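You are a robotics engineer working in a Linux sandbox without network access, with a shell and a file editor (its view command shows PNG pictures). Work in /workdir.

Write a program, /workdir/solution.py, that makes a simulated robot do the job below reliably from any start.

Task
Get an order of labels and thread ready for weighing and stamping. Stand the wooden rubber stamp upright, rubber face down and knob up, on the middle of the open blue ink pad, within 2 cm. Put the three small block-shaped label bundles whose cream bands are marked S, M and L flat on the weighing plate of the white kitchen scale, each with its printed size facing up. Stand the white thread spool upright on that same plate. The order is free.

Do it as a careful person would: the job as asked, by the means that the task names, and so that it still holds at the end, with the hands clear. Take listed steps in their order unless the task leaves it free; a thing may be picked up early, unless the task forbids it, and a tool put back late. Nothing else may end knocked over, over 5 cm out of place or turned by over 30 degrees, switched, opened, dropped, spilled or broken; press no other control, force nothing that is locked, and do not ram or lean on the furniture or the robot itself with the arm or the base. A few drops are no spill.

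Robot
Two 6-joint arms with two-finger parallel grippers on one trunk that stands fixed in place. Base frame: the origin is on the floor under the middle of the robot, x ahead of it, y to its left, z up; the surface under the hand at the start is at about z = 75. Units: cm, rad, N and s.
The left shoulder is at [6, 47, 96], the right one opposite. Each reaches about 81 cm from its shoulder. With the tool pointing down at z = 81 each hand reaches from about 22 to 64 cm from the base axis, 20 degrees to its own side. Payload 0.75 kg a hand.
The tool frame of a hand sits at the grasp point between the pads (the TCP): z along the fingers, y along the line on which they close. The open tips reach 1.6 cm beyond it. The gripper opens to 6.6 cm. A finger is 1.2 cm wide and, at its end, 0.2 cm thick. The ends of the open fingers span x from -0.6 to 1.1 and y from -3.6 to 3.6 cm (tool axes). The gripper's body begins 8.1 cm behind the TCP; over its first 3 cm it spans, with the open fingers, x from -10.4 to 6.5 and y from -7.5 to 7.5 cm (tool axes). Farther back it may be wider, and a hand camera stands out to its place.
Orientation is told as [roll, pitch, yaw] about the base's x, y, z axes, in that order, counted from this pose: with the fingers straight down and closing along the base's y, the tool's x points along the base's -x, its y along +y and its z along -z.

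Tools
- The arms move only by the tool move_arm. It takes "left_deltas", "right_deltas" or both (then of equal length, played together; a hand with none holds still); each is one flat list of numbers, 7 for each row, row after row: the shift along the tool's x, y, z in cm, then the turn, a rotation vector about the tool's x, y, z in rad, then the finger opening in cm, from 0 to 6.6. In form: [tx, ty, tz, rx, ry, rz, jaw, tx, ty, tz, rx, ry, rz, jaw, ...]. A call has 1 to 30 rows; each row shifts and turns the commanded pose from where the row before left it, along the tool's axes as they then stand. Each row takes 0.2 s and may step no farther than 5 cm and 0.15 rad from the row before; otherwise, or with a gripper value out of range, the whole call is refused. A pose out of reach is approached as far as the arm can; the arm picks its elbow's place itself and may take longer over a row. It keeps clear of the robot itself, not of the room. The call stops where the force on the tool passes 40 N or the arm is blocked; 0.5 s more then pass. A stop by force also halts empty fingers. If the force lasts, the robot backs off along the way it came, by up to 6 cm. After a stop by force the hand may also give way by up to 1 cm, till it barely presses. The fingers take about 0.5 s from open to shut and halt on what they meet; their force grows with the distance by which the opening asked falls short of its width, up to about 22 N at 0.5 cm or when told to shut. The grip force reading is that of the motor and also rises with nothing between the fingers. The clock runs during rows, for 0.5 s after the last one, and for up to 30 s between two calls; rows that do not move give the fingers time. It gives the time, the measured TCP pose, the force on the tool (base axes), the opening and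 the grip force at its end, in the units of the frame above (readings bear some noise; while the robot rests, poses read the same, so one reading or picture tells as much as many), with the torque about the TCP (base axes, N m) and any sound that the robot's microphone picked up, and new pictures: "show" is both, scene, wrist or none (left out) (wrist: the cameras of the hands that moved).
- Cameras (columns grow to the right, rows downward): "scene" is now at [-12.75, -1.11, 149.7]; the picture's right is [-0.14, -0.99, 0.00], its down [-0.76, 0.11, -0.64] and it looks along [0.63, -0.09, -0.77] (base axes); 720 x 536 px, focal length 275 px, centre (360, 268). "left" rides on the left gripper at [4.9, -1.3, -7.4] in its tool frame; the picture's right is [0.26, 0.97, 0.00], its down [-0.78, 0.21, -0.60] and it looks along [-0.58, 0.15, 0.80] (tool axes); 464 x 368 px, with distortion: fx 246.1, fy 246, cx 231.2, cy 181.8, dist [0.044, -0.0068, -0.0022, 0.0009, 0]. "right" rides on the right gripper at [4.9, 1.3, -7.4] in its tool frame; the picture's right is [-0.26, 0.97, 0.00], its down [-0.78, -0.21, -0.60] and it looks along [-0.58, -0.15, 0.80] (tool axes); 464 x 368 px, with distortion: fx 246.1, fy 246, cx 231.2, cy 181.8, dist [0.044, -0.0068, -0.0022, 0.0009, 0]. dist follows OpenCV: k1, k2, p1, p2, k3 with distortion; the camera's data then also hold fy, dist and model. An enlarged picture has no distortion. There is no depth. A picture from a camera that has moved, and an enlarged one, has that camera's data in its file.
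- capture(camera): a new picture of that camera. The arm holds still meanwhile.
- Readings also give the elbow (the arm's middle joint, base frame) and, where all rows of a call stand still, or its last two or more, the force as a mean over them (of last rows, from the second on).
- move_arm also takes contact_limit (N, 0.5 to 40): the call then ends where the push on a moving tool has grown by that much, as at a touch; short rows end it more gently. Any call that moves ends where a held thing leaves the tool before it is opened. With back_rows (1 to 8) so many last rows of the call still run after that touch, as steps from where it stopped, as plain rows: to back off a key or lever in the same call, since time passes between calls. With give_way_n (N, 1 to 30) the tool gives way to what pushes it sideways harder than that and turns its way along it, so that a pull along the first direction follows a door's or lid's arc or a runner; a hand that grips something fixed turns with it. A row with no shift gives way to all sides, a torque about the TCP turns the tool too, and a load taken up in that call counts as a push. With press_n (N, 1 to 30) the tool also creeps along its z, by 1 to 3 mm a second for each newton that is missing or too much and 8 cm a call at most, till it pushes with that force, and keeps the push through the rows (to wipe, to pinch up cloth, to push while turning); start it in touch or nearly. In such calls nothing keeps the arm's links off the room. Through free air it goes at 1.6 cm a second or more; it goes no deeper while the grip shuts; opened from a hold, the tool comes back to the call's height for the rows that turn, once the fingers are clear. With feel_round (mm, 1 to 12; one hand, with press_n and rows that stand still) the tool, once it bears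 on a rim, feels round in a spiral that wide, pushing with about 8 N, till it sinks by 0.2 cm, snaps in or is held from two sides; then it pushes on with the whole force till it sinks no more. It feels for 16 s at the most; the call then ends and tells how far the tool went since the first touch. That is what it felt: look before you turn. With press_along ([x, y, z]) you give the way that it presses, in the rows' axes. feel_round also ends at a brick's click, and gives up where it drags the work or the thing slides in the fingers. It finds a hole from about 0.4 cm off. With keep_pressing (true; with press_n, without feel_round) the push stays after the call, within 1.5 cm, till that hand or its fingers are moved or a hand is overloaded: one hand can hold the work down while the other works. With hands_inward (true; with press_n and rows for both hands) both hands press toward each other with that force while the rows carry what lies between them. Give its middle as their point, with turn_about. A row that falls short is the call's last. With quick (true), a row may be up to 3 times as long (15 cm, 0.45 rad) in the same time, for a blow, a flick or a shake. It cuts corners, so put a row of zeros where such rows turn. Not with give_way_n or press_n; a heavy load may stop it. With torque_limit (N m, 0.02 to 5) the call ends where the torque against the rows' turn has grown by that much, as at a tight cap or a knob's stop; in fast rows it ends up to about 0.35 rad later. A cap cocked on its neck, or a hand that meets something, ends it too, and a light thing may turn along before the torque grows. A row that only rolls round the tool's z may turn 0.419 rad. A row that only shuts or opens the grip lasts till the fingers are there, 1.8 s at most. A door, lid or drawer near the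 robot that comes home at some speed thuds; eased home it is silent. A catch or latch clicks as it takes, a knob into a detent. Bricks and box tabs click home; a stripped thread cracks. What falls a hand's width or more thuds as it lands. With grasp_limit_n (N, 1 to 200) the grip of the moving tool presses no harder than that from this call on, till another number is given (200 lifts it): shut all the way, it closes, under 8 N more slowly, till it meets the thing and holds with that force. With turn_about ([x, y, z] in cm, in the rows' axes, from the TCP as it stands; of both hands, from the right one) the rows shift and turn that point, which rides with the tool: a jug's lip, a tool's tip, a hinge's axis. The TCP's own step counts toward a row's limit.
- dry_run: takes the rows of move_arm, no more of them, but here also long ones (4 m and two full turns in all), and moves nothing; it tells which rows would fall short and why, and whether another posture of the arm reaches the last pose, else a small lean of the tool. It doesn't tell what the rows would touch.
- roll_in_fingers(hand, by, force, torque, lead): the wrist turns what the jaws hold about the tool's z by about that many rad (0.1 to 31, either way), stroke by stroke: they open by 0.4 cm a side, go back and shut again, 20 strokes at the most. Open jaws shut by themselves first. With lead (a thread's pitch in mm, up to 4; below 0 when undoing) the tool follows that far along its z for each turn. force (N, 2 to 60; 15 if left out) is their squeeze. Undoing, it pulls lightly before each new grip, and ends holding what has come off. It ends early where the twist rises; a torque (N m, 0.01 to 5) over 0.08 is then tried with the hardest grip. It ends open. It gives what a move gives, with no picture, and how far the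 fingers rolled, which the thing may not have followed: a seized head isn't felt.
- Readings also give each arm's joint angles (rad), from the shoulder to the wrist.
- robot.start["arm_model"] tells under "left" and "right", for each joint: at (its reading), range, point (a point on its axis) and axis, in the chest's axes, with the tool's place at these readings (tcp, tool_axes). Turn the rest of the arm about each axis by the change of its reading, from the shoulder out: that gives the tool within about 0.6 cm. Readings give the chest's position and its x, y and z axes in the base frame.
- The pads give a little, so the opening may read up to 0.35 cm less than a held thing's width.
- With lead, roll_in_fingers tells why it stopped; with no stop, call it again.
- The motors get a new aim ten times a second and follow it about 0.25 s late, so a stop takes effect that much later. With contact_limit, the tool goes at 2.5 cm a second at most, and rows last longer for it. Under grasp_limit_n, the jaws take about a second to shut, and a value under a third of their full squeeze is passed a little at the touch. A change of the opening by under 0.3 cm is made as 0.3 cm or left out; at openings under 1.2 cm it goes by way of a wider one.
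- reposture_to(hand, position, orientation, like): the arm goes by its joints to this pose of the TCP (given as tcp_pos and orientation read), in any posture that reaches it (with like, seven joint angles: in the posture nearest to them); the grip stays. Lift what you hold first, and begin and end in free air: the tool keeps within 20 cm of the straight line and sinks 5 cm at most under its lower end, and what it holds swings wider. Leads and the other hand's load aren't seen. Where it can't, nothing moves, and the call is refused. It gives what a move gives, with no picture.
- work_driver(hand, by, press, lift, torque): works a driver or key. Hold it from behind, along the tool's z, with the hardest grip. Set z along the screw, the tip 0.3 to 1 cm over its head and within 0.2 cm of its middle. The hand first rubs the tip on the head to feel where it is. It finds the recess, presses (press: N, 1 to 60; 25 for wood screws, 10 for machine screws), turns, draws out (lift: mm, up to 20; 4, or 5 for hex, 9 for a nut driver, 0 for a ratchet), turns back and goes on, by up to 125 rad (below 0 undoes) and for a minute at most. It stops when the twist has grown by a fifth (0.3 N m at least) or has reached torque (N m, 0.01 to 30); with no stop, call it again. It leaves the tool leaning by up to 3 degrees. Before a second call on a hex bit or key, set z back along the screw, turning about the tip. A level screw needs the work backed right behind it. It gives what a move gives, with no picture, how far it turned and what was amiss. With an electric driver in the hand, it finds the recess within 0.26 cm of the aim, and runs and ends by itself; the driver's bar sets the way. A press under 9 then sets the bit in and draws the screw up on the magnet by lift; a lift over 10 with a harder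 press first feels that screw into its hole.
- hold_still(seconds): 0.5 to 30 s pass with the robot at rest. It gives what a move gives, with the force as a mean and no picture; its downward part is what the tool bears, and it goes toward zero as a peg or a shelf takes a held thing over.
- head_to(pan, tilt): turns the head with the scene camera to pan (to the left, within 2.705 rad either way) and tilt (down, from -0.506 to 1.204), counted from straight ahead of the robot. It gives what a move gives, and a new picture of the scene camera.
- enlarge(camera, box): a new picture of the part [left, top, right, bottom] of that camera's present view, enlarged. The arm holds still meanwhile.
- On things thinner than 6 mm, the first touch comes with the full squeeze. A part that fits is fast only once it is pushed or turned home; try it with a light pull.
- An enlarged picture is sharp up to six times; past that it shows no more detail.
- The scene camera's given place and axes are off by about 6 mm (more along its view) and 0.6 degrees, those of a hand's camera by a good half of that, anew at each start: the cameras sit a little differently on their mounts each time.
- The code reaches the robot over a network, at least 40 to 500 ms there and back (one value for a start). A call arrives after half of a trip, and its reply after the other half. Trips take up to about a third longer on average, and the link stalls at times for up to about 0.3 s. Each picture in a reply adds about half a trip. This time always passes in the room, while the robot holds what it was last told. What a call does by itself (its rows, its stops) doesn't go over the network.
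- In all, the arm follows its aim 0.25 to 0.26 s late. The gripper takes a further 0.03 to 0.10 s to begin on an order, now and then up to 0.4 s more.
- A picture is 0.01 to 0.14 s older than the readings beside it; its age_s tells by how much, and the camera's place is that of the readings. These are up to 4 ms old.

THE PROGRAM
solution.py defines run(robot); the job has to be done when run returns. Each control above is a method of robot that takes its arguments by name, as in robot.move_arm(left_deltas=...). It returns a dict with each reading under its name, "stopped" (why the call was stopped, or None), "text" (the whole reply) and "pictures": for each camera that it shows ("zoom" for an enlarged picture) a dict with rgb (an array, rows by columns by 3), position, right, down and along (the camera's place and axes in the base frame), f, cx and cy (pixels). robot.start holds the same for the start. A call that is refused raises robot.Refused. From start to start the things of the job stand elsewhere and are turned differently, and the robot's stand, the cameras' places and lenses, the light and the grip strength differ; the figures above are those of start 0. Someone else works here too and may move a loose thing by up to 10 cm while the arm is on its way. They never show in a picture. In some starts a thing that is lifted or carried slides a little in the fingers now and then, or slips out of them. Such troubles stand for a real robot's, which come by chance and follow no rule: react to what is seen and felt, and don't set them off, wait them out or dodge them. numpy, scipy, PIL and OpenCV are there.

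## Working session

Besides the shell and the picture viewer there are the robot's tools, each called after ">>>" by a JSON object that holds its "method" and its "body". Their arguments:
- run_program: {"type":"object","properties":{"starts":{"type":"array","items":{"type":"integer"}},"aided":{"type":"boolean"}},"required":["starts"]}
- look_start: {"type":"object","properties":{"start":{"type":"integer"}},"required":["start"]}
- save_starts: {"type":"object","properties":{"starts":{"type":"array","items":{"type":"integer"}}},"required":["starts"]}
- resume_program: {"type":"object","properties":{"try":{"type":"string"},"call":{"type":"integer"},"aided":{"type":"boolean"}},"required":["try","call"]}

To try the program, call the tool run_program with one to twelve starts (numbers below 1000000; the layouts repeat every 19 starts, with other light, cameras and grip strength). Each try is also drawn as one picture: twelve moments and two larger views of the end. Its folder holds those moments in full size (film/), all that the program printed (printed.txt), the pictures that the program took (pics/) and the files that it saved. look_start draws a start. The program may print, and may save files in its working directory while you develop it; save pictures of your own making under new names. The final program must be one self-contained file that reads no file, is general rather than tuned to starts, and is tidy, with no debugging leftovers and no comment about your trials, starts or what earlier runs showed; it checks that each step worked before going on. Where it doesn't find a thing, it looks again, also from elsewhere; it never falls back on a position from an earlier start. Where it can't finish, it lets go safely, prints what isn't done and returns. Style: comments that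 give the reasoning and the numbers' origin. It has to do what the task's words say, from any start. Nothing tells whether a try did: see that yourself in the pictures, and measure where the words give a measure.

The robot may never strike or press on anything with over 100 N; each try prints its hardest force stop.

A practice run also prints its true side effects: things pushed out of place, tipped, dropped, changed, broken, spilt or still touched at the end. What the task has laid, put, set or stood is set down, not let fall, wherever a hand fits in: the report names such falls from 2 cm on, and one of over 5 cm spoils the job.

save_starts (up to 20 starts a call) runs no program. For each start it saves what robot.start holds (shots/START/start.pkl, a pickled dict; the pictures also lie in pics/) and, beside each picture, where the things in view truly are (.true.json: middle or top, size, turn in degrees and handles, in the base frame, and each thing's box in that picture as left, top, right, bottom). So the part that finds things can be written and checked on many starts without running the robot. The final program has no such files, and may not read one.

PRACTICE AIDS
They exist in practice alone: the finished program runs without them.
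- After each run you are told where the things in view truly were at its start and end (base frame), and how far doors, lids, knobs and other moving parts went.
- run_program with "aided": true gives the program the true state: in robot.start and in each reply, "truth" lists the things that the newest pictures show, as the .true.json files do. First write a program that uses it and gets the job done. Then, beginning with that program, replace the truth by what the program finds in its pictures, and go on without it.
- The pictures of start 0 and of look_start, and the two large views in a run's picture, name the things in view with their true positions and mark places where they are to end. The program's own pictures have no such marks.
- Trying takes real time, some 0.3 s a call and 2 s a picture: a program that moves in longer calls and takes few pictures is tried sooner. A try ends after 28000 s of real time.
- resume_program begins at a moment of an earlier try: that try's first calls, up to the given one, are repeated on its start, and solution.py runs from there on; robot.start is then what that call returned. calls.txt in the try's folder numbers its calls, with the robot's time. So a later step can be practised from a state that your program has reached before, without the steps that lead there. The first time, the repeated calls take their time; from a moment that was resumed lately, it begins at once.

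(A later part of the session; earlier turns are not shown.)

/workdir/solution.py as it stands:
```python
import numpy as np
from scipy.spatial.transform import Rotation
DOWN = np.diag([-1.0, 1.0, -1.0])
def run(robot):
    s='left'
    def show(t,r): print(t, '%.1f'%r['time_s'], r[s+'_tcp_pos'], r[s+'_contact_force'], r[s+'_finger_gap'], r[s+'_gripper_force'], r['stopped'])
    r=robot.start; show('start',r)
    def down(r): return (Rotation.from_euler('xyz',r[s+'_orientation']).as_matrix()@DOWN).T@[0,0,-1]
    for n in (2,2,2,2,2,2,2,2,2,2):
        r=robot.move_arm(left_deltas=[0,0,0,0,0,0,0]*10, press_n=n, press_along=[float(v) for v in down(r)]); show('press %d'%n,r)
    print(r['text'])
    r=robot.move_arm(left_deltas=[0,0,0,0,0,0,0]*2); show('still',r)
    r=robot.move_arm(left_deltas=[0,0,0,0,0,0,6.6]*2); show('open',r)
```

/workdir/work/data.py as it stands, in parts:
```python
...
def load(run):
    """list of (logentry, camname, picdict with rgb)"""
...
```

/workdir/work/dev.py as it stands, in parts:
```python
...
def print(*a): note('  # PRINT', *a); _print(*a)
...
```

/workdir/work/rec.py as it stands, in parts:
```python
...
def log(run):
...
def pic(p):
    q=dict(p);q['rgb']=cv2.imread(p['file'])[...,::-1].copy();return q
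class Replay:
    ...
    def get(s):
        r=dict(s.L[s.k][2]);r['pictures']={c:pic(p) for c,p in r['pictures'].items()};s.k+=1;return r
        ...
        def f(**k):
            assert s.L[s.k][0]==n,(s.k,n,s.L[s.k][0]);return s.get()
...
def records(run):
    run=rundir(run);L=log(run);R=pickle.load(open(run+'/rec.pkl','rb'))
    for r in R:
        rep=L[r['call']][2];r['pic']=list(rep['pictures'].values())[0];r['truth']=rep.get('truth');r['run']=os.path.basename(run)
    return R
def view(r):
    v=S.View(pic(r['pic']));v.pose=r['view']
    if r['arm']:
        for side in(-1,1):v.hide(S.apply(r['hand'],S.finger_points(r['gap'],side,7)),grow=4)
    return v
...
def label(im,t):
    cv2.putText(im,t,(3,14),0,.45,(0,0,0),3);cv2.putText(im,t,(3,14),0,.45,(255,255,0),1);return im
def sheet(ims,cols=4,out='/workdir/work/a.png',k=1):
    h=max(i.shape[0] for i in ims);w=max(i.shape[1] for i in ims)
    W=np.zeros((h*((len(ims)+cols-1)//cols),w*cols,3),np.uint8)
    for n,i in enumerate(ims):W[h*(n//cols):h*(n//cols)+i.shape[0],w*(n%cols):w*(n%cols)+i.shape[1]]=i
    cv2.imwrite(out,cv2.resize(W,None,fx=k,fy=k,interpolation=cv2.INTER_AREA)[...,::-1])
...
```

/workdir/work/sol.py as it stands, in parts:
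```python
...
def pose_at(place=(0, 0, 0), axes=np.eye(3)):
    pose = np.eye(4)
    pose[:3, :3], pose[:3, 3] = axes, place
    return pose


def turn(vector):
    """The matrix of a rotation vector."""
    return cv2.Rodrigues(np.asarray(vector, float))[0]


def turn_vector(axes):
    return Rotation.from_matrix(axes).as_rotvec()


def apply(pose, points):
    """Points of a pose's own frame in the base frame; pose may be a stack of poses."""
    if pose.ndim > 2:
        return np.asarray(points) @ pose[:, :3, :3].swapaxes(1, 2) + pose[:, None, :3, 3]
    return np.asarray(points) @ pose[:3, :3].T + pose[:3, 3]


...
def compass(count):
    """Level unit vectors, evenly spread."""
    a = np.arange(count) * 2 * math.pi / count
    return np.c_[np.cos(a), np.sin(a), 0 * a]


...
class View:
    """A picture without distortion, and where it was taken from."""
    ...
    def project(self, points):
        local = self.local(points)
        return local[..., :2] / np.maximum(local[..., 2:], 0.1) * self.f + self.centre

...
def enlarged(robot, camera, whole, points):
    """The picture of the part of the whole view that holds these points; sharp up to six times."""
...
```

```bash
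cd /workdir && cat > work/fr.py <<'EOF'
import sys; sys.path.insert(0,'/workdir/work')
import pickle, numpy as np, sol as S, glob
from scipy.spatial.transform import Rotation as R
np.set_printoptions(precision=3,suppress=True,linewidth=190)
def reading(r,s): return S.pose_at(r[s+'_tcp_pos'],R.from_euler('xyz',r[s+'_orientation']).as_matrix()@S.DOWN)
def jac(model,q,chest):
    T=np.eye(4);ax=[];pt=[]
    for j in range(len(q)):
        a=np.array(model['axis'][j],float);p=np.array(model['point'][j],float)
        ax.append(T[:3,:3]@a);pt.append(S.apply(T,p)+chest)
        Rm=S.turn(a*(q[j]-model['at'][j]));T=T@S.pose_at(p-Rm@p,Rm)
    tcp=S.apply(T,np.array(model['tcp']))+chest
    return np.array([np.r_[np.cross(a,tcp-p),a] for a,p in zip(ax,pt)]).T,tcp
def rows(run,s):
    L=pickle.load(open(run+'/log.pkl','rb'));st=L[0][2];model=st['arm_model'][s];chest=np.array(st['chest position'])
    cmd=reading(st,s);q0=np.array(st[s+'_joint angles']);out=[]
    for n,(name,k,r) in enumerate(L):
        if name!='move_arm' or s+'_deltas' not in k: continue
        for row in np.reshape(k[s+'_deltas'],(-1,7)): cmd=cmd@S.pose_at(row[:3],S.turn(row[3:6]))
        m=reading(r,s);q=np.array(r[s+'_joint angles']);J,tcp=jac(model,q,chest)
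        e=np.r_[cmd[:3,3]-m[:3,3],S.turn_vector(cmd[:3,:3]@m[:3,:3].T)]
        keep=[0,1,3,4,5,6]
        dq=np.linalg.solve(J[:,keep],e)
        tau=J[:,keep].T@np.r_[np.array(r[s+'_contact_force'])/100,r[s+'_torque']]
        out.append((n,e,dq,tau,(q-q0)[keep],q[keep]));q0=q
    return out
if __name__=='__main__':
    L=pickle.load(open(sys.argv[1]+'/log.pkl','rb'));print(L[0][2]['arm_model'][sys.argv[2]])
    for n,e,dq,tau,mv,q in rows(sys.argv[1],sys.argv[2])[:45]: print(n,'e',e[:3].round(1),'dq',dq,'tau',tau.round(1),'mv',mv)
EOF
python3 work/fr.py runs/007_start4 right
```

```text
{'at': [0.92398, 0.38554, 0.0, 1.13708, 0.00087, 1.63276, 0.92276], 'range': [[-3.05433, 3.05433], [-1.81514, 1.22173], [0.0, 0.0], [0.03491, 3.10669], [-3.05433, 3.05433], [-1.8326, 2.19911], [-3.05433, 3.05433]], 'point': [[6.0, -47.0, -4.81], [6.0, -47.0, 0.0], [6.0, -47.0, 0.0], [16.12, -33.6, 25.56], [28.16, -17.65, 26.52], [34.18, -9.68, 27.01], [34.09, -9.79, 16.53]], 'axis': [[0.0, 0.0, 1.0], [-0.798, 0.6027, 0.0], [0.0, 0.0, 0.0], [-0.798, 0.6027, 0.0], [0.602, 0.7971, 0.0482], [-0.798, 0.6026, 0.0009], [-0.0091, -0.0105, -0.9999]], 'slides': [False, False, False, False, False, False, False], 'tcp': [34.01, -9.89, 7.03], 'tool_axes': [[-1.0, -0.0004, 0.0083], [-0.0005, 0.9999, -0.0105], [-0.0083, -0.0105, -0.9999]]}
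2 e [ 0.2 -0.   0.1] dq [ 0.014 -0.    -0.004 -0.016 -0.003  0.028] tau [ 0.2 -0.3 -4.3  0.2 -2.  -0. ] mv [-0.935 -0.828  1.072  0.014 -0.252 -0.949]
12 e [ 0.3  0.4 -0.5] dq [ 0.002  0.027 -0.03  -0.002  0.008 -0.001] tau [-0.3  2.1  6.   0.   3.5 -0. ] mv [ 0.848  0.995 -0.826 -0.033 -0.385  0.036]
13 e [ 0.3  0.3 -0.5] dq [-0.001  0.022 -0.023  0.001  0.007 -0.005] tau [-0.7  1.6  5.8 -0.1  3.5  0. ] mv [ 0.002  0.006 -0.009 -0.002  0.003  0.002]
14 e [ 0.5 -0.1  0.6] dq [-0.001 -0.    -0.016 -0.015  0.008  0.013] tau [-0.6  2.9  4.8  0.6  2.2  0. ] mv [-0.227 -0.021  0.018 -0.262  0.073  1.25 ]
15 e [ 0.4 -0.   0.5] dq [-0.001 -0.001 -0.014 -0.011  0.006  0.007] tau [-0.5  2.6  4.3  0.5  1.9  0. ] mv [ 0.     0.     0.    -0.003  0.002  0.007]
16 e [-0.  -0.5 -0.6] dq [-0.003  0.01   0.007 -0.018 -0.003  0.011] tau [ 0.4 -2.5 -1.6 -0.1 -0.   0. ] mv [-0.044  0.146  0.038 -0.048 -0.229  0.037]
17 e [-0.3 -0.5 -0.8] dq [-0.001  0.009  0.014 -0.017 -0.002  0.012] tau [ 0.6 -2.9 -2.6 -0.3 -0.7 -0. ] mv [-0.002  0.012  0.012 -0.007 -0.006  0.005]
18 e [-0.2 -0.4 -0.7] dq [-0.001  0.008  0.01  -0.015 -0.002  0.01 ] tau [ 0.2 -2.9 -2.5 -0.1 -0.5  0.1] mv [ 0.     0.002  0.006 -0.003 -0.002  0.003]
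19 e [ 0.2 -0.2 -0.4] dq [-0.004  0.012 -0.004 -0.012 -0.006  0.012] tau [-0.6  0.7  5.2  0.3  3.7 -0.1] mv [-0.01   0.061 -0.013 -0.011 -0.028  0.014]
20 e [ 0.2 -0.2 -0.4] dq [-0.002  0.011 -0.004 -0.015 -0.008  0.01 ] tau [-0.8  1.   5.3  0.3  3.6 -0. ] mv [-0.003  0.002 -0.012  0.007 -0.004  0.004]
21 e [ 0.1 -0.2 -0.5] dq [-0.002  0.01  -0.001 -0.009 -0.004  0.003] tau [-0.7 -0.3  2.3  0.1  2.   0. ] mv [-0.002  0.002 -0.003 -0.003 -0.005  0.005]
22 e [0.3 0.  1.2] dq [-0.001 -0.022 -0.001 -0.004  0.009 -0.002] tau [ 0.4  1.6 -0.7 -0.1 -1.3 -0.1] mv [ 0.    -0.002  0.     0.002  0.019 -0.007]
23 e [0.6 0.1 1.8] dq [-0.002 -0.033 -0.002 -0.005  0.005 -0.003] tau [ 0.5  4.1  0.9  0.3 -1.  -0. ] mv [ 0.    -0.021 -0.002  0.014  0.035 -0.016]
24 e [0.6 0.1 1.8] dq [-0.001 -0.032 -0.003 -0.008  0.004 -0.002] tau [ 0.1  4.6  2.4  0.3 -0.1 -0. ] mv [ 0.    -0.012  0.     0.003  0.016 -0.007]
25 e [0.2 0.2 1.4] dq [ 0.003 -0.029  0.008 -0.009 -0.004  0.001] tau [ 0.6  0.4 -4.4 -0.2 -2.9  0. ] mv [ 0.047 -0.005  0.     0.009 -0.087 -0.169]
26 e [0.3 0.3 1.1] dq [ 0.003 -0.019 -0.001 -0.011 -0.004  0.004] tau [-0.   2.1  0.  -0.  -0.7 -0. ] mv [ 0.051  0.     0.009  0.042 -0.051 -0.201]
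27 e [ 0.1  0.2 -0.2] dq [ 0.001  0.009 -0.008 -0.003 -0.003 -0.   ] tau [-0.7  1.9  5.6  0.1  3.3 -0. ] mv [ 0.041  0.    -0.032  0.05  -0.028 -0.216]
28 e [0.2 0.1 0.3] dq [ 0.    -0.001 -0.007 -0.001  0.002 -0.002] tau [-0.3  2.3  4.1  0.1  1.9 -0.1] mv [ 0.002  0.    -0.001  0.     0.002  0.   ]
29 e [0.3 0.2 0.7] dq [ 0.001 -0.008 -0.007 -0.004  0.003  0.002] tau [-1.   3.1  4.9  0.1  2.2 -0. ] mv [ 0.     0.    -0.002  0.002  0.009 -0.005]
30 e [0.4 0.3 1.1] dq [ 0.001 -0.015 -0.009 -0.002  0.005  0.001] tau [-0.9  4.3  4.3  0.1  1.5 -0. ] mv [ 0.     0.    -0.004  0.004  0.012 -0.004]
31 e [0.4 0.3 1.5] dq [ 0.    -0.023 -0.008  0.001  0.005 -0.004] tau [-0.5  4.   2.9  0.   0.6 -0.1] mv [ 0.    -0.002  0.     0.     0.005  0.   ]
32 e [0.2 0.3 0.4] dq [ 0.003 -0.    -0.012 -0.006  0.001 -0.003] tau [-0.1  3.1  4.9  0.1  2.3 -0. ] mv [ 0.032  0.    -0.052  0.089  0.005 -0.237]
33 e [-0.1  0.2 -0.5] dq [ 0.003  0.015 -0.013  0.001  0.007 -0.002] tau [-0.2  2.   6.3 -0.   3.7 -0.1] mv [ 0.036  0.047 -0.079  0.069  0.007 -0.239]
34 e [-0.1  0.2 -0.3] dq [ 0.004  0.013 -0.015  0.     0.009  0.001] tau [ 0.   2.   6.2 -0.1  3.8 -0.1] mv [ 0.032  0.07  -0.103  0.086  0.047 -0.234]
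36 e [-0.2  0.2 -0.3] dq [ 0.005  0.011 -0.012 -0.003  0.009  0.005] tau [-0.6  1.9  5.9 -0.3  3.7 -0.1] mv [ 0.     0.002 -0.003  0.002  0.002 -0.002]
37 e [-0.  -0.1 -0.6] dq [ 0.001  0.01   0.001 -0.006 -0.004  0.009] tau [ 0.4 -1.5  0.7  0.   1.3 -0. ] mv [ 0.     0.006  0.     0.001 -0.005 -0.005]
38 e [ 0.1 -0.3 -0.7] dq [-0.003  0.008  0.011 -0.008 -0.015  0.008] tau [ 0.3 -1.8 -0.1  0.2  0.6  0.1] mv [-0.002  0.002  0.     0.    -0.002  0.003]
39 e [-0.  -0.4 -0.9] dq [-0.003  0.008  0.014 -0.003 -0.013  0.002] tau [ 0.9 -4.1 -3.5  0.4 -1.1  0.1] mv [-0.002  0.002  0.009 -0.007 -0.017  0.007]
40 e [-0.1 -0.4 -0.9] dq [-0.003  0.01   0.01  -0.001 -0.006 -0.001] tau [ 0.3 -2.7 -1.6  0.  -0.3 -0. ] mv [-0.002  0.002  0.007  0.006 -0.011 -0.005]
41 e [-0.3 -0.3 -1.2] dq [ 0.001  0.017  0.006 -0.007 -0.005  0.004] tau [-0.1 -4.2 -2.8 -0.1 -0.5 -0.1] mv [-0.003  0.001  0.001  0.003 -0.002 -0.005]
42 e [-0.4 -0.2 -1.6] dq [ 0.005  0.025  0.004 -0.009 -0.003  0.005] tau [-0.2 -3.4  1.7  0.   2.5  0. ] mv [ 0.     0.     0.     0.    -0.003  0.002]
43 e [-0.4 -0.2 -1. ] dq [ 0.004  0.014  0.003 -0.008  0.006  0.001] tau [-0.5 -0.4  3.5 -0.   2.4  0.1] mv [ 0.002  0.    -0.001  0.     0.002  0.001]
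44 e [-0.4 -0.1 -1. ] dq [ 0.005  0.015  0.003 -0.01   0.002  0.002] tau [-0.2  2.   3.2 -0.1  1.5  0. ] mv [0.    0.    0.    0.    0.007 0.   ]
45 e [0.1 0.3 1.8] dq [ 0.004 -0.034  0.006 -0.006  0.005  0.001] tau [-0.1  0.5 -5.3  0.2 -4.3  0.1] mv [ 0.    -0.022  0.043 -0.003  0.019  0.002]
46 e [0.3 0.4 2.3] dq [ 0.002 -0.04   0.004 -0.001 -0.002 -0.001] tau [-0.4  5.   2.8 -0.1  0.3  0. ] mv [ 0.    -0.042  0.002  0.     0.014  0.   ]
47 e [-0.   0.1  2.3] dq [ 0.003 -0.046  0.013 -0.002 -0.008 -0.   ] tau [-0.3  4.6  2.8 -0.1  0.3  0. ] mv [ 0.    -0.105 -0.106 -0.002  0.213  0.003]
48 e [-0.3 -0.1  0.3] dq [ 0.01  -0.017  0.001 -0.019  0.009  0.016] tau [-0.  -0.3 -4.   0.2 -2.9 -0. ] mv [-0.894 -1.136  1.094  0.075  0.352 -0.125]
51 e [ 0.3  0.5 -0.2] dq [ 0.01   0.016 -0.017 -0.01  -0.003  0.012] tau [ 0.9  1.   5.  -0.5  3.  -0.1] mv [ 0.62   0.717 -0.396  0.246 -0.497 -0.946]
52 e [ 0.2  0.4 -0.2] dq [ 0.009  0.013 -0.012 -0.009 -0.005  0.01 ] tau [ 0.2  0.9  4.8 -0.6  2.8 -0.1] mv [ 0.     0.004 -0.004  0.     0.     0.   ]
53 e [ 0.4  0.3 -0.3] dq [ 0.005  0.016 -0.017 -0.013 -0.008  0.014] tau [ 0.5  0.6  4.8 -0.5  2.8 -0.1] mv [ 0.042  0.258 -0.016  0.115 -0.236 -0.115]
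54 e [ 0.3  0.3 -0.3] dq [ 0.005  0.016 -0.016 -0.015 -0.006  0.016] tau [ 0.  -0.2  3.8 -0.5  2.5 -0.1] mv [ 0.     0.002 -0.001  0.     0.     0.   ]
55 e [ 0.2  0.2 -0.4] dq [ 0.002  0.014 -0.011 -0.005 -0.007  0.01 ] tau [ 0.2  0.2  4.4 -0.6  2.7 -0.1] mv [ 0.013  0.071 -0.028  0.012 -0.054 -0.002]
56 e [ 0.1 -0.  -0.4] dq [ 0.002  0.012 -0.009 -0.017  0.     0.017] tau [ 0.4  0.6  4.6 -0.5  2.1 -0. ] mv [ 0.     0.004 -0.002  0.013 -0.007 -0.009]
57 e [ 0.1 -0.  -0.4] dq [ 0.002  0.011 -0.008 -0.017 -0.     0.017] tau [ 0.4  0.   3.8 -0.3  1.8  0.1] mv [ 0.     0.    -0.002  0.     0.     0.   ]
58 e [0.5 0.2 1.3] dq [ 0.003 -0.025 -0.005 -0.019  0.     0.019] tau [-0.4  3.   0.5 -0.1 -0.8  0.1] mv [ 0.    -0.002 -0.003 -0.026  0.037  0.033]
```

```bash
cd /workdir && for s in 1 5 8; do tail -1 runs/007_start$s/calls.txt; grep -n "PLAN the spool" runs/007_start$s/log.txt | cut -c1-200;  grep -n "close spool" runs/007_start$s/log.txt | cut -c1-120 | tail -12; done; grep -n "let_go" runs/007_start8/log.txt | tail -3; sed -n 1,12p work/probe_lib.py 2>/dev/null | head -5
```

```text
215 337.6 s move_arm
240:  # PLAN the spool left e 27.4 lean 48 w 2.5 from [53.76  9.26 77.15] yaw -0 up [ 0. -0.  1.] to [52.38 -6.21 78.95] yaw -30 up [ 0. -0.  1.] the scale
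12:  # close spool ['0.78 [53.76  9.26 77.15] yaw -0 up [ 0. -0.  1.]']
230 269.5 s move_arm
189:  # PLAN the spool left e 13.6 lean 36 w 2.5 from [37.77 25.26 77.15] yaw 0 up [-0.  0.  1.] to [52.38 -1.17 78.95] yaw -75 up [-0.  0.  1.] the scale
206:  # PLAN the spool left e 13.2 lean 30 w 2.5 from [36.96 33.1  77.15] yaw -0 up [-0.  0.  1.] to [52.38 -1.17 78.95] yaw -75 up [-0.  0.  1.] the scale
265:  # close spool ['0.34 [51.36 -8.8  78.2 ] yaw 118 up [-0.  1. -0.]']
267:  # close spool ['0.27 [ 63.68 -14.1   76.4 ] yaw 173 up [-0.  1. -0.]']
269:  # close spool ['0.26 [ 59.47 -14.28  76.4 ] yaw 110 up [-0.  1.  0.]']
272:  # close spool []
274:  # close spool ['0.17 [65.07 32.72 77.15] yaw -0 up [-0.  0.  1.]']
276:  # close spool ['0.46 [51.67 -1.09 78.95] yaw 1 up [ 0. -0.  1.]']
278:  # close spool ['0.35 [51.41 -8.85 78.2 ] yaw 116 up [-0.  1. -0.]']
280:  # close spool ['0.30 [45.86 -8.36 78.2 ] yaw 178 up [-0.  1. -0.]']
282:  # close spool ['0.26 [45.34 -1.81 78.2 ] yaw -1 up [-0.  1.  0.]']
285:  # close spool []
289:  # close spool ['0.45 [ 25.25 -20.1   76.4 ] yaw 102 up [-0.  1. -0.]']
291:  # close spool ['0.50 [ 24.03 -13.64  76.4 ] yaw 100 up [-0.  1. -0.]']
311 496.6 s move_arm
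236:  # PLAN the spool left e 12.6 lean 30 w 2.5 from [25.19 21.07 77.15] yaw -0 up [0. 0. 1.] to [43.35 -5.5  78.95] yaw -120 up [ 0. -0.  1.] the scale
376:  # close spool ['0.16 [ 46.31 -11.62  78.2 ] yaw 127 up [0. 1. 0.]']
378:  # close spool ['0.13 [ 40.79 -14.64  78.2 ] yaw 89 up [-0.  1. -0.]']
380:  # close spool ['0.14 [ 42.83 -14.12  78.2 ] yaw 90 up [-0.  1.  0.]']
382:  # close spool ['0.37 [ 19.61 -25.    76.4 ] yaw 178 up [-0.  1. -0.]']
386:  # close spool ['0.27 [ 51.29 -34.74  76.4 ] yaw 0 up [0. 1. 0.]']
388:  # close spool ['0.25 [ 51.26 -30.47  76.4 ] yaw 0 up [ 0.  1. -0.]']
392:  # close spool ['0.25 [43.22 -5.62 78.95] yaw -1 up [ 0. -0.  1.]']
394:  # close spool ['0.29 [36.62 -5.51 78.2 ] yaw 90 up [-0.  1.  0.]']
396:  # close spool ['0.20 [64.59 12.92 76.4 ] yaw 161 up [0. 1. 0.]']
400:  # close spool ['0.21 [ 52.66 -34.67  76.4 ] yaw 94 up [-0.  1.  0.]']
404:  # close spool ['0.23 [ 61.87 -35.42  76.4 ] yaw 89 up [ 0.  1. -0.]']
406:  # close spool ['0.18 [ 52.3  -31.08  76.4 ] yaw 89 up [0. 1. 0.]']
268:224 375s l set_jaw<let_go<deliver n2 p [41.91 -6.45 79.4 ] F [-5.  7.  3.] gap 6.23 0.0 
269:225 377s l settle<let_go n6 p [39.48 -5.08 81.65] F [ 11. -22.  -6.] gap 6.23 0.1 
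270:226 378s l settle<let_go n3 p [39.19 -5.5  83.79] F [  6. -10.  -6.] gap 6.23 0.1 
import numpy as np, pickle, math
from scipy.spatial.transform import Rotation as Rot
np.set_printoptions(precision=2,suppress=True,linewidth=170)
R0=np.diag([-1.,1,-1])
LOG=[]
```

```bash
cd /workdir && cat > work/x1.py <<'EOF'

def run(robot):
    st=dict(robot.start)
    print([k for k in st if not k.startswith(('left','right'))])
    r=robot.move_arm(left_deltas=[0,0,0,0,0,0,6.2],show='wrist')
    v=View(r['pictures']['left']); c=np.array([42.6,-6.2,79.])
    enlarged(robot,'left',v,c+4*compass(8))
    r=robot.move_arm(left_deltas=[0,0,-3,0,0,0,6.2]*2,show='wrist')
    v=View(r['pictures']['left'])
    enlarged(robot,'left',v,c+4*compass(8))
    robot.reposture_to(hand='left',position=[28,47,100],orientation=[0,0,0])
    w=View(robot.capture(camera='scene')['pictures']['scene'])
    u,vv=w.project(c)
    for h in (60,30,20,12):
        robot.enlarge(camera='scene',box=[int(u-h),int(vv-h*.745),int(u+h),int(vv+h*.745)])
EOF
cat work/sol.py work/x1.py > solution.py
```

```text
(no output)
```

>>> {"method": "resume_program", "body": {"try": "007_start8", "call": 226}}

```text
start 8: the program ran to its end; ended at 388 s after 10 calls; force stops 0; side effects: stamp tipped; stamp was dropped, not set down; picture: runs/010_start8/film.png
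truly, at the start (base frame, cm): rubber stamp middle [37.3, 15.6, 78.9], turned 0.0 degrees; ink pad middle [35.5, 29.0, 75.6], turned 160.0 degrees; label bundle middle [44.2, -29.6, 75.7], turned 155.0 degrees; kitchen scale pan top [40.8, -10.0, 76.8], turned -90.0 degrees; label bundle middle [27.2, -29.1, 75.7], turned -11.0 degrees; label bundle middle [27.9, -35.1, 75.7], turned -126.0 degrees; thread spool middle [24.5, 20.5, 77.1], turned 163.0 degrees; kitchen scale tare button middle [30.4, -15.5, 76.9], slid to -0.0 (shut 0.0, open 0.2); kitchen scale middle [39.0, -10.0, 75.9], turned -90.0 degrees; size label middle [53.1, -22.5, 74.9], turned 26.0 degrees; size label middle [53.7, -19.5, 74.9], turned 19.0 degrees; size label middle [53.6, -25.4, 74.9], turned 21.0 degrees; size label middle [53.1, -28.5, 74.9], turned -16.0 degrees; size label middle [53.2, -31.5, 74.9], turned 0.0 degrees; size label middle [57.6, -22.4, 74.9], turned -32.0 degrees; size label middle [58.0, -19.5, 74.9], turned -20.0 degrees
truly, at the end (base frame, cm): rubber stamp middle [48.7, 39.7, 76.6], turned 76.0 degrees; ink pad middle [35.5, 29.0, 75.6], turned 160.0 degrees; label bundle middle [38.9, -14.2, 77.5], turned -180.0 degrees; kitchen scale pan top [40.8, -10.0, 76.8], turned -90.0 degrees; label bundle middle [44.9, -14.0, 77.5], turned -91.0 degrees; label bundle middle [37.0, -5.7, 77.5], turned -90.0 degrees; thread spool middle [42.7, -6.1, 78.9], turned 41.0 degrees; kitchen scale tare button middle [30.4, -15.5, 76.9], slid to -0.0 (shut 0.0, open 0.2); pen middle [58.7, 33.0, 75.3], turned 14.0 degrees; pink rag middle [52.0, 70.7, 75.2], its own corners [[48.3, 75.8, 75.0], [47.9, 65.6, 75.1], [51.8, 63.6, 75.4], [58.6, 75.8, 75.4]], 75% lying open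; marker middle [60.6, 29.5, 75.9], turned -70.0 degrees; S and M label tub middle [66.2, 41.5, 79.0], turned -93.0 degrees; size label middle [61.3, -34.5, 74.9], turned -8.0 degrees; sorting tray middle [57.5, -27.0, 75.3], turned -90.0 degrees; L label tub middle [66.1, 57.2, 79.0], turned -98.0 degrees
truly, parts that move: kitchen scale tare button slides from 0 (shut) to 2 (open) mm: -0 at the start, -0 to -0 on the way, -0 at the end
['stopped', 'text', 'time_s', 'chest position', 'chest axes', 'head pan, tilt', 'pictures', 'arm_model']
```

```bash
cd /workdir && ls runs/010_start8/pics && python3 - <<'EOF'
import sys,glob,cv2;sys.path.insert(0,'work')
from rec import *
fs=[f for f in sorted(glob.glob('runs/010_start8/pics/*.png')) if '000_' not in f]
ims=[label(cv2.resize(cv2.imread(f)[...,::-1].copy(),(464,368)),f[-14:]) for f in fs]
sheet(ims,3)
EOF
```

```text
269_left.json
269_left.png
270_zoom.json
270_zoom.png
271_left.json
271_left.png
272_zoom.json
272_zoom.png
274_scene.json
274_scene.png
275_zoom.json
275_zoom.png
276_zoom.json
276_zoom.png
277_zoom.json
277_zoom.png
278_zoom.json
278_zoom.png
```

View /workdir/work/a.png

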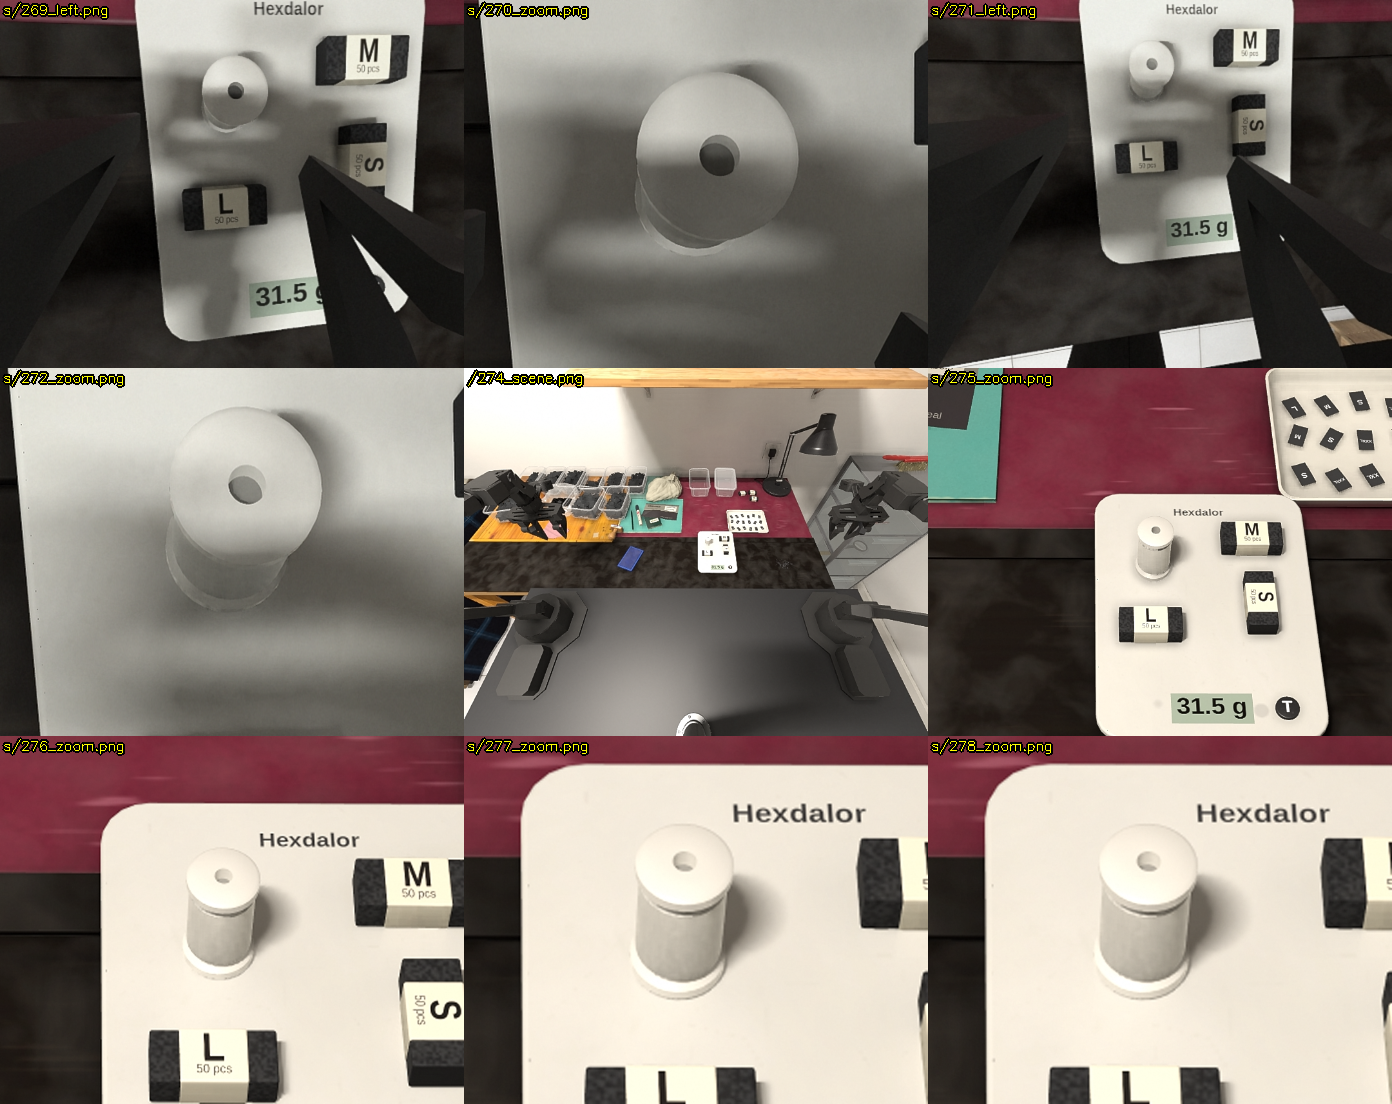

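```bash
cd /workdir && python3 - <<'EOF'
import sys,glob,cv2;sys.path.insert(0,'work')
from rec import *
ims=[]
for run in('007_start8','007_start5','007_start1'):
    R=[r for r in records(run) if not r['arm']]
    sel=[]
    for r in R:
        v=view(r);p=r['things']['the spool'][0]
        if p is not None and p[2,3]>78 and v.f>1200 and np.abs(v.project(p[:3,3])-v.centre).max()<120: sel.append(r)
    for r in sel[:4]:
        v=view(r);print(run,r['call'],v.f,v.rgb.mean(),np.percentile(v.rgb,[50,90,99]),{k:x for k,x in r['pic'].items() if k not in('position','right','down','along','file')})
        ims.append(label(cv2.resize(v.rgb,(464,345)),run+' %d'%r['call']))
sheet(ims,3)
EOF
```

```text
007_start8 215 1212.6 83.05600469872859 [ 62. 234. 255.] {'f': 1212.6, 'cx': 235.1, 'cy': 229.7, 'age_s': 0.108}
007_start8 231 1805.4 80.37074695964621 [ 55. 182. 253.] {'f': 1805.4, 'cx': 930.0, 'cy': 307.0, 'age_s': 0.115}
007_start8 232 1805.4 135.40605652294084 [ 83. 255. 255.] {'f': 1805.4, 'cx': 246.0, 'cy': 367.0, 'age_s': 0.115}
007_start8 233 1805.4 96.91781198175788 [ 82. 194. 255.] {'f': 1805.4, 'cx': 1128.0, 'cy': 433.0, 'age_s': 0.098}
```

View /workdir/work/a.png

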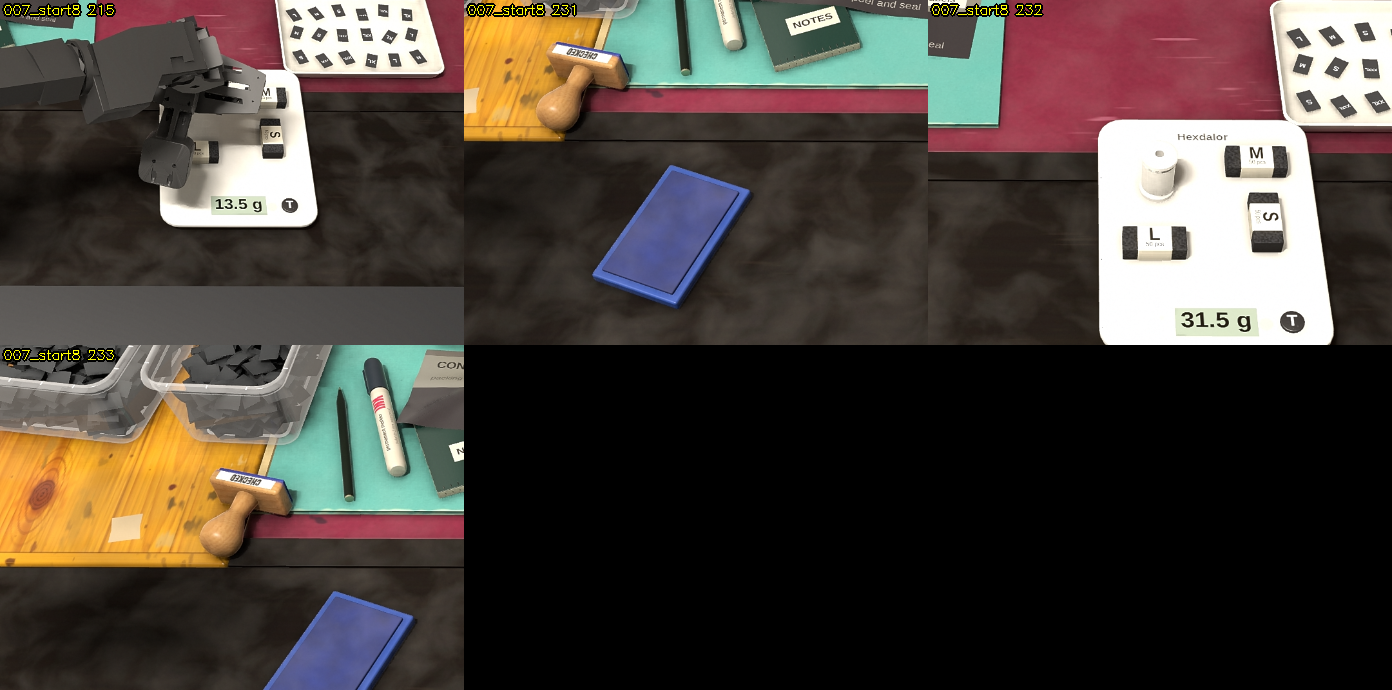

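```bash
cd /workdir && python3 - <<'EOF'
import sys,glob,cv2,json;sys.path.insert(0,'work')
from rec import *
P=np.array([[50,-2,75],[30,5,75],[46,-4,76.8]])
def rep(n,v):
    px=v.project(P);b=cv2.blur(v.rgb,(7,7))
    print(n,'f %.0f'%v.f,'mean %.0f'%v.rgb.mean(),[b[int(u[1]),int(u[0])].tolist() if 0<=u[0]<720 and 0<=u[1]<536 else None for u in px])
L=log('007_start8');k=0
for n,(name,kw,r) in enumerate(L):
    for c,p in r['pictures'].items():
        if c=='scene' or kw.get('camera')=='scene':
            k+=1
            if k<22 or 228<n<240: rep(n,S.View(pic(p)))
for f in sorted(glob.glob('runs/010_start8/pics/27[4-8]*.png')):
    p=json.load(open(f[:-3]+'json'));p['file']=f;rep(f[-14:],S.View(pic(p)))
EOF
```

```text
0 f 301 mean 127 [[180, 162, 151], [52, 44, 38], [157, 147, 133]]
3 f 301 mean 120 [[234, 223, 224], [54, 47, 40], [255, 255, 255]]
4 f 489 mean 104 [[255, 255, 254], [56, 49, 42], [255, 255, 255]]
5 f 1805 mean 122 [[255, 255, 255], [54, 47, 41], [255, 255, 255]]
6 f 1792 mean 73 [None, None, None]
7 f 1792 mean 78 [None, [55, 49, 42], None]
8 f 1805 mean 73 [None, None, None]
9 f 1805 mean 63 [None, None, None]
10 f 1805 mean 111 [None, None, None]
11 f 1805 mean 66 [None, None, None]
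32 f 1213 mean 88 [[255, 255, 255], [55, 49, 42], [255, 255, 255]]
47 f 489 mean 104 [[255, 255, 254], [56, 48, 41], [255, 255, 255]]
48 f 1805 mean 131 [[255, 255, 255], None, [254, 254, 254]]
66 f 1213 mean 91 [[255, 255, 255], [55, 49, 42], [255, 255, 255]]
81 f 489 mean 104 [[255, 255, 254], [56, 48, 41], [255, 255, 255]]
82 f 1805 mean 140 [[255, 255, 255], None, [255, 255, 255]]
102 f 1213 mean 78 [[50, 48, 45], [55, 48, 42], [73, 70, 67]]
116 f 489 mean 104 [[255, 255, 254], [56, 48, 42], [255, 255, 255]]
117 f 1805 mean 120 [[255, 255, 255], [55, 49, 42], [255, 255, 255]]
135 f 1698 mean 74 [None, None, None]
156 f 489 mean 104 [[255, 254, 254], [56, 48, 41], [255, 255, 255]]
230 f 489 mean 103 [[255, 255, 254], [56, 48, 41], [255, 255, 254]]
231 f 1805 mean 80 [None, None, None]
232 f 1805 mean 135 [[255, 255, 255], None, [255, 255, 254]]
233 f 1805 mean 97 [None, None, None]
234 f 1792 mean 127 [[255, 255, 255], None, [255, 255, 255]]
235 f 1792 mean 119 [None, None, None]
236 f 1792 mean 114 [None, None, None]
237 f 1805 mean 129 [[255, 255, 255], None, [255, 255, 254]]
238 f 1805 mean 126 [None, None, None]
239 f 1805 mean 138 [[255, 255, 255], None, [255, 255, 255]]
/274_scene.png f 301 mean 120 [[234, 223, 224], [54, 47, 40], [252, 252, 250]]
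s/275_zoom.png f 1792 mean 117 [[245, 236, 220], [44, 39, 33], [241, 232, 216]]
s/276_zoom.png f 3611 mean 152 [[245, 236, 219], None, [246, 236, 220]]
s/277_zoom.png f 4814 mean 185 [[246, 236, 219], None, [245, 236, 220]]
s/278_zoom.png f 4814 mean 185 [[246, 236, 220], None, [246, 236, 220]]
```

```bash
cd /workdir && cat > work/x1.py <<'EOF'

def run(robot):
    robot.reposture_to(hand='left',position=[28,47,100],orientation=[0,0,0])
    w=View(robot.capture(camera='scene')['pictures']['scene'])
    def z(t,c,h):
        u,vv=w.project(c)
        v=View(robot.enlarge(camera='scene',box=[int(u-h),int(vv-h*.745),int(u+h),int(vv+h*.745)])['pictures']['zoom'])
        px=v.project(np.array([[46,-4,76.8],[36,0,75]]));b=cv2.blur(v.rgb,(7,7))
        print(t,[b[int(u[1]),int(u[0])].tolist() if 0<=u[0]<720 and 0<=u[1]<536 else None for u in px])
    c=np.array([42.6,-6.2,79.])
    z('dark',np.array([36,8,75]),60)
    z('plate',c,60); z('plate small',c,24)
    robot.capture(camera='scene'); z('after capture',c,24); z('60',c,60)
    robot.hold_still(seconds=10); z('after wait',c,24); z('60',c,60)
    w=View(robot.head_to(pan=-0.1,tilt=1.0)['pictures']['scene']); z('after head',c,24); z('60',c,60)
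    w=View(robot.head_to(pan=0.3,tilt=0.7)['pictures']['scene']); z('after head',c,60)
    w=View(robot.head_to(pan=0.0,tilt=0.7)['pictures']['scene']); z('after head',c,60)
    w=View(robot.head_to(pan=0.0,tilt=0.95)['pictures']['scene']); z('after head',c,60)
EOF
cat work/sol.py work/x1.py > solution.py
```

```text
(no output)
```

>>> {"method": "resume_program", "body": {"try": "007_start8", "call": 226}}

```text
start 8: the program ran to its end; ended at 408 s after 20 calls; force stops 0; side effects: stamp tipped; stamp was dropped, not set down; picture: runs/011_start8/film.png
truly, at the start (base frame, cm): rubber stamp middle [37.3, 15.6, 78.9], turned 0.0 degrees; ink pad middle [35.5, 29.0, 75.6], turned 160.0 degrees; label bundle middle [44.2, -29.6, 75.7], turned 155.0 degrees; kitchen scale pan top [40.8, -10.0, 76.8], turned -90.0 degrees; label bundle middle [27.2, -29.1, 75.7], turned -11.0 degrees; label bundle middle [27.9, -35.1, 75.7], turned -126.0 degrees; thread spool middle [24.5, 20.5, 77.1], turned 163.0 degrees; kitchen scale tare button middle [30.4, -15.5, 76.9], slid to -0.0 (shut 0.0, open 0.2); kitchen scale middle [39.0, -10.0, 75.9], turned -90.0 degrees; size label middle [53.1, -22.5, 74.9], turned 26.0 degrees; size label middle [53.7, -19.5, 74.9], turned 19.0 degrees; size label middle [53.6, -25.4, 74.9], turned 21.0 degrees; size label middle [53.1, -28.5, 74.9], turned -16.0 degrees; size label middle [53.2, -31.5, 74.9], turned 0.0 degrees; size label middle [57.6, -22.4, 74.9], turned -32.0 degrees; size label middle [58.0, -19.5, 74.9], turned -20.0 degrees
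truly, at the end (base frame, cm): rubber stamp middle [48.7, 39.7, 76.6], turned 76.0 degrees; ink pad middle [35.5, 29.0, 75.6], turned 160.0 degrees; label bundle middle [38.9, -14.2, 77.5], turned -180.0 degrees; kitchen scale pan top [40.8, -10.0, 76.8], turned -90.0 degrees; label bundle middle [44.9, -14.0, 77.5], turned -91.0 degrees; label bundle middle [37.0, -5.7, 77.5], turned -90.0 degrees; thread spool middle [42.7, -6.1, 78.9], turned 41.0 degrees; kitchen scale tare button middle [30.4, -15.5, 76.9], slid to -0.0 (shut 0.0, open 0.2); pen middle [58.7, 33.0, 75.3], turned 14.0 degrees; pink rag middle [52.0, 70.7, 75.2], its own corners [[48.3, 75.8, 75.0], [47.9, 65.6, 75.1], [51.8, 63.6, 75.4], [58.6, 75.8, 75.4]], 75% lying open; size label middle [53.6, -25.4, 74.9], turned 21.0 degrees; marker middle [60.6, 29.5, 75.9], turned -70.0 degrees; S and M label tub middle [66.2, 41.5, 79.0], turned -93.0 degrees; size label middle [53.1, -22.5, 74.9], turned 26.0 degrees; size label middle [61.3, -34.5, 74.9], turned -8.0 degrees; sorting tray middle [57.5, -27.0, 75.3], turned -90.0 degrees
truly, parts that move: kitchen scale tare button slides from 0 (shut) to 2 (open) mm: -0 at the start, -0 to -0 on the way, -0 at the end
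dark [[255, 254, 241], [41, 35, 30]]
plate [[255, 255, 254], [45, 38, 32]]
plate small [[255, 255, 244], None]
after capture [[255, 255, 244], None]
60 [[255, 254, 240], [41, 35, 29]]
after wait [[255, 255, 243], None]
60 [[255, 254, 239], [41, 35, 30]]
after head [[255, 254, 244], None]
60 [[255, 254, 240], [39, 33, 28]]
after head [[255, 254, 238], [41, 36, 31]]
after head [[255, 253, 237], [39, 33, 28]]
after head [[255, 254, 240], [40, 34, 29]]
```

```bash
cd /workdir && sed -i "s/    z('dark',np.array(\[36,8,75\]),60)/    z('first plate',c,30);z('dark',np.array([36,8,75]),60)/" work/x1.py && sed -i '/head_to(pan=0.3/d;/tilt=0.7/d;/hold_still/d' work/x1.py && cat work/sol.py work/x1.py > solution.py
```

```text
(no output)
```

>>> {"method": "resume_program", "body": {"try": "007_start8", "call": 226}}

```text
start 8: the program ran to its end; ended at 391 s after 14 calls; force stops 0; side effects: stamp tipped; stamp was dropped, not set down; picture: runs/012_start8/film.png
truly, at the start (base frame, cm): rubber stamp middle [37.3, 15.6, 78.9], turned 0.0 degrees; ink pad middle [35.5, 29.0, 75.6], turned 160.0 degrees; label bundle middle [44.2, -29.6, 75.7], turned 155.0 degrees; kitchen scale pan top [40.8, -10.0, 76.8], turned -90.0 degrees; label bundle middle [27.2, -29.1, 75.7], turned -11.0 degrees; label bundle middle [27.9, -35.1, 75.7], turned -126.0 degrees; thread spool middle [24.5, 20.5, 77.1], turned 163.0 degrees; kitchen scale tare button middle [30.4, -15.5, 76.9], slid to -0.0 (shut 0.0, open 0.2); kitchen scale middle [39.0, -10.0, 75.9], turned -90.0 degrees; size label middle [53.1, -22.5, 74.9], turned 26.0 degrees; size label middle [53.7, -19.5, 74.9], turned 19.0 degrees; size label middle [53.6, -25.4, 74.9], turned 21.0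 degrees; size label middle [53.1, -28.5, 74.9], turned -16.0 degrees; size label middle [53.2, -31.5, 74.9], turned 0.0 degrees; size label middle [57.6, -22.4, 74.9], turned -32.0 degrees; size label middle [58.0, -19.5, 74.9], turned -20.0 degrees
truly, at the end (base frame, cm): rubber stamp middle [48.7, 39.7, 76.6], turned 76.0 degrees; ink pad middle [35.5, 29.0, 75.6], turned 160.0 degrees; label bundle middle [38.9, -14.2, 77.5], turned -180.0 degrees; kitchen scale pan top [40.8, -10.0, 76.8], turned -90.0 degrees; label bundle middle [44.9, -14.0, 77.5], turned -91.0 degrees; label bundle middle [37.0, -5.7, 77.5], turned -90.0 degrees; thread spool middle [42.7, -6.1, 78.9], turned 41.0 degrees; kitchen scale tare button middle [30.4, -15.5, 76.9], slid to -0.0 (shut 0.0, open 0.2); pen middle [58.7, 33.0, 75.3], turned 14.0 degrees; pink rag middle [52.0, 70.7, 75.2], its own corners [[48.3, 75.8, 75.0], [47.9, 65.6, 75.1], [51.8, 63.6, 75.4], [58.6, 75.8, 75.4]], 75% lying open; size label middle [53.6, -25.4, 74.9], turned 21.0 degrees; marker middle [60.6, 29.5, 75.9], turned -70.0 degrees; S and M label tub middle [66.2, 41.5, 79.0], turned -93.0 degrees; size label middle [53.1, -22.5, 74.9], turned 26.0 degrees; size label middle [61.3, -34.5, 74.9], turned -8.0 degrees; sorting tray middle [57.5, -27.0, 75.3], turned -90.0 degrees
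truly, parts that move: kitchen scale tare button slides from 0 (shut) to 2 (open) mm: -0 at the start, -0 to -0 on the way, -0 at the end
first plate [[246, 236, 220], None]
dark [[255, 255, 243], [42, 36, 30]]
plate [[255, 254, 239], [41, 35, 30]]
plate small [[255, 255, 243], None]
after capture [[255, 255, 244], None]
60 [[255, 254, 240], [41, 35, 30]]
after head [[255, 255, 244], None]
60 [[255, 255, 240], [40, 33, 29]]
after head [[255, 254, 240], [41, 35, 30]]
```

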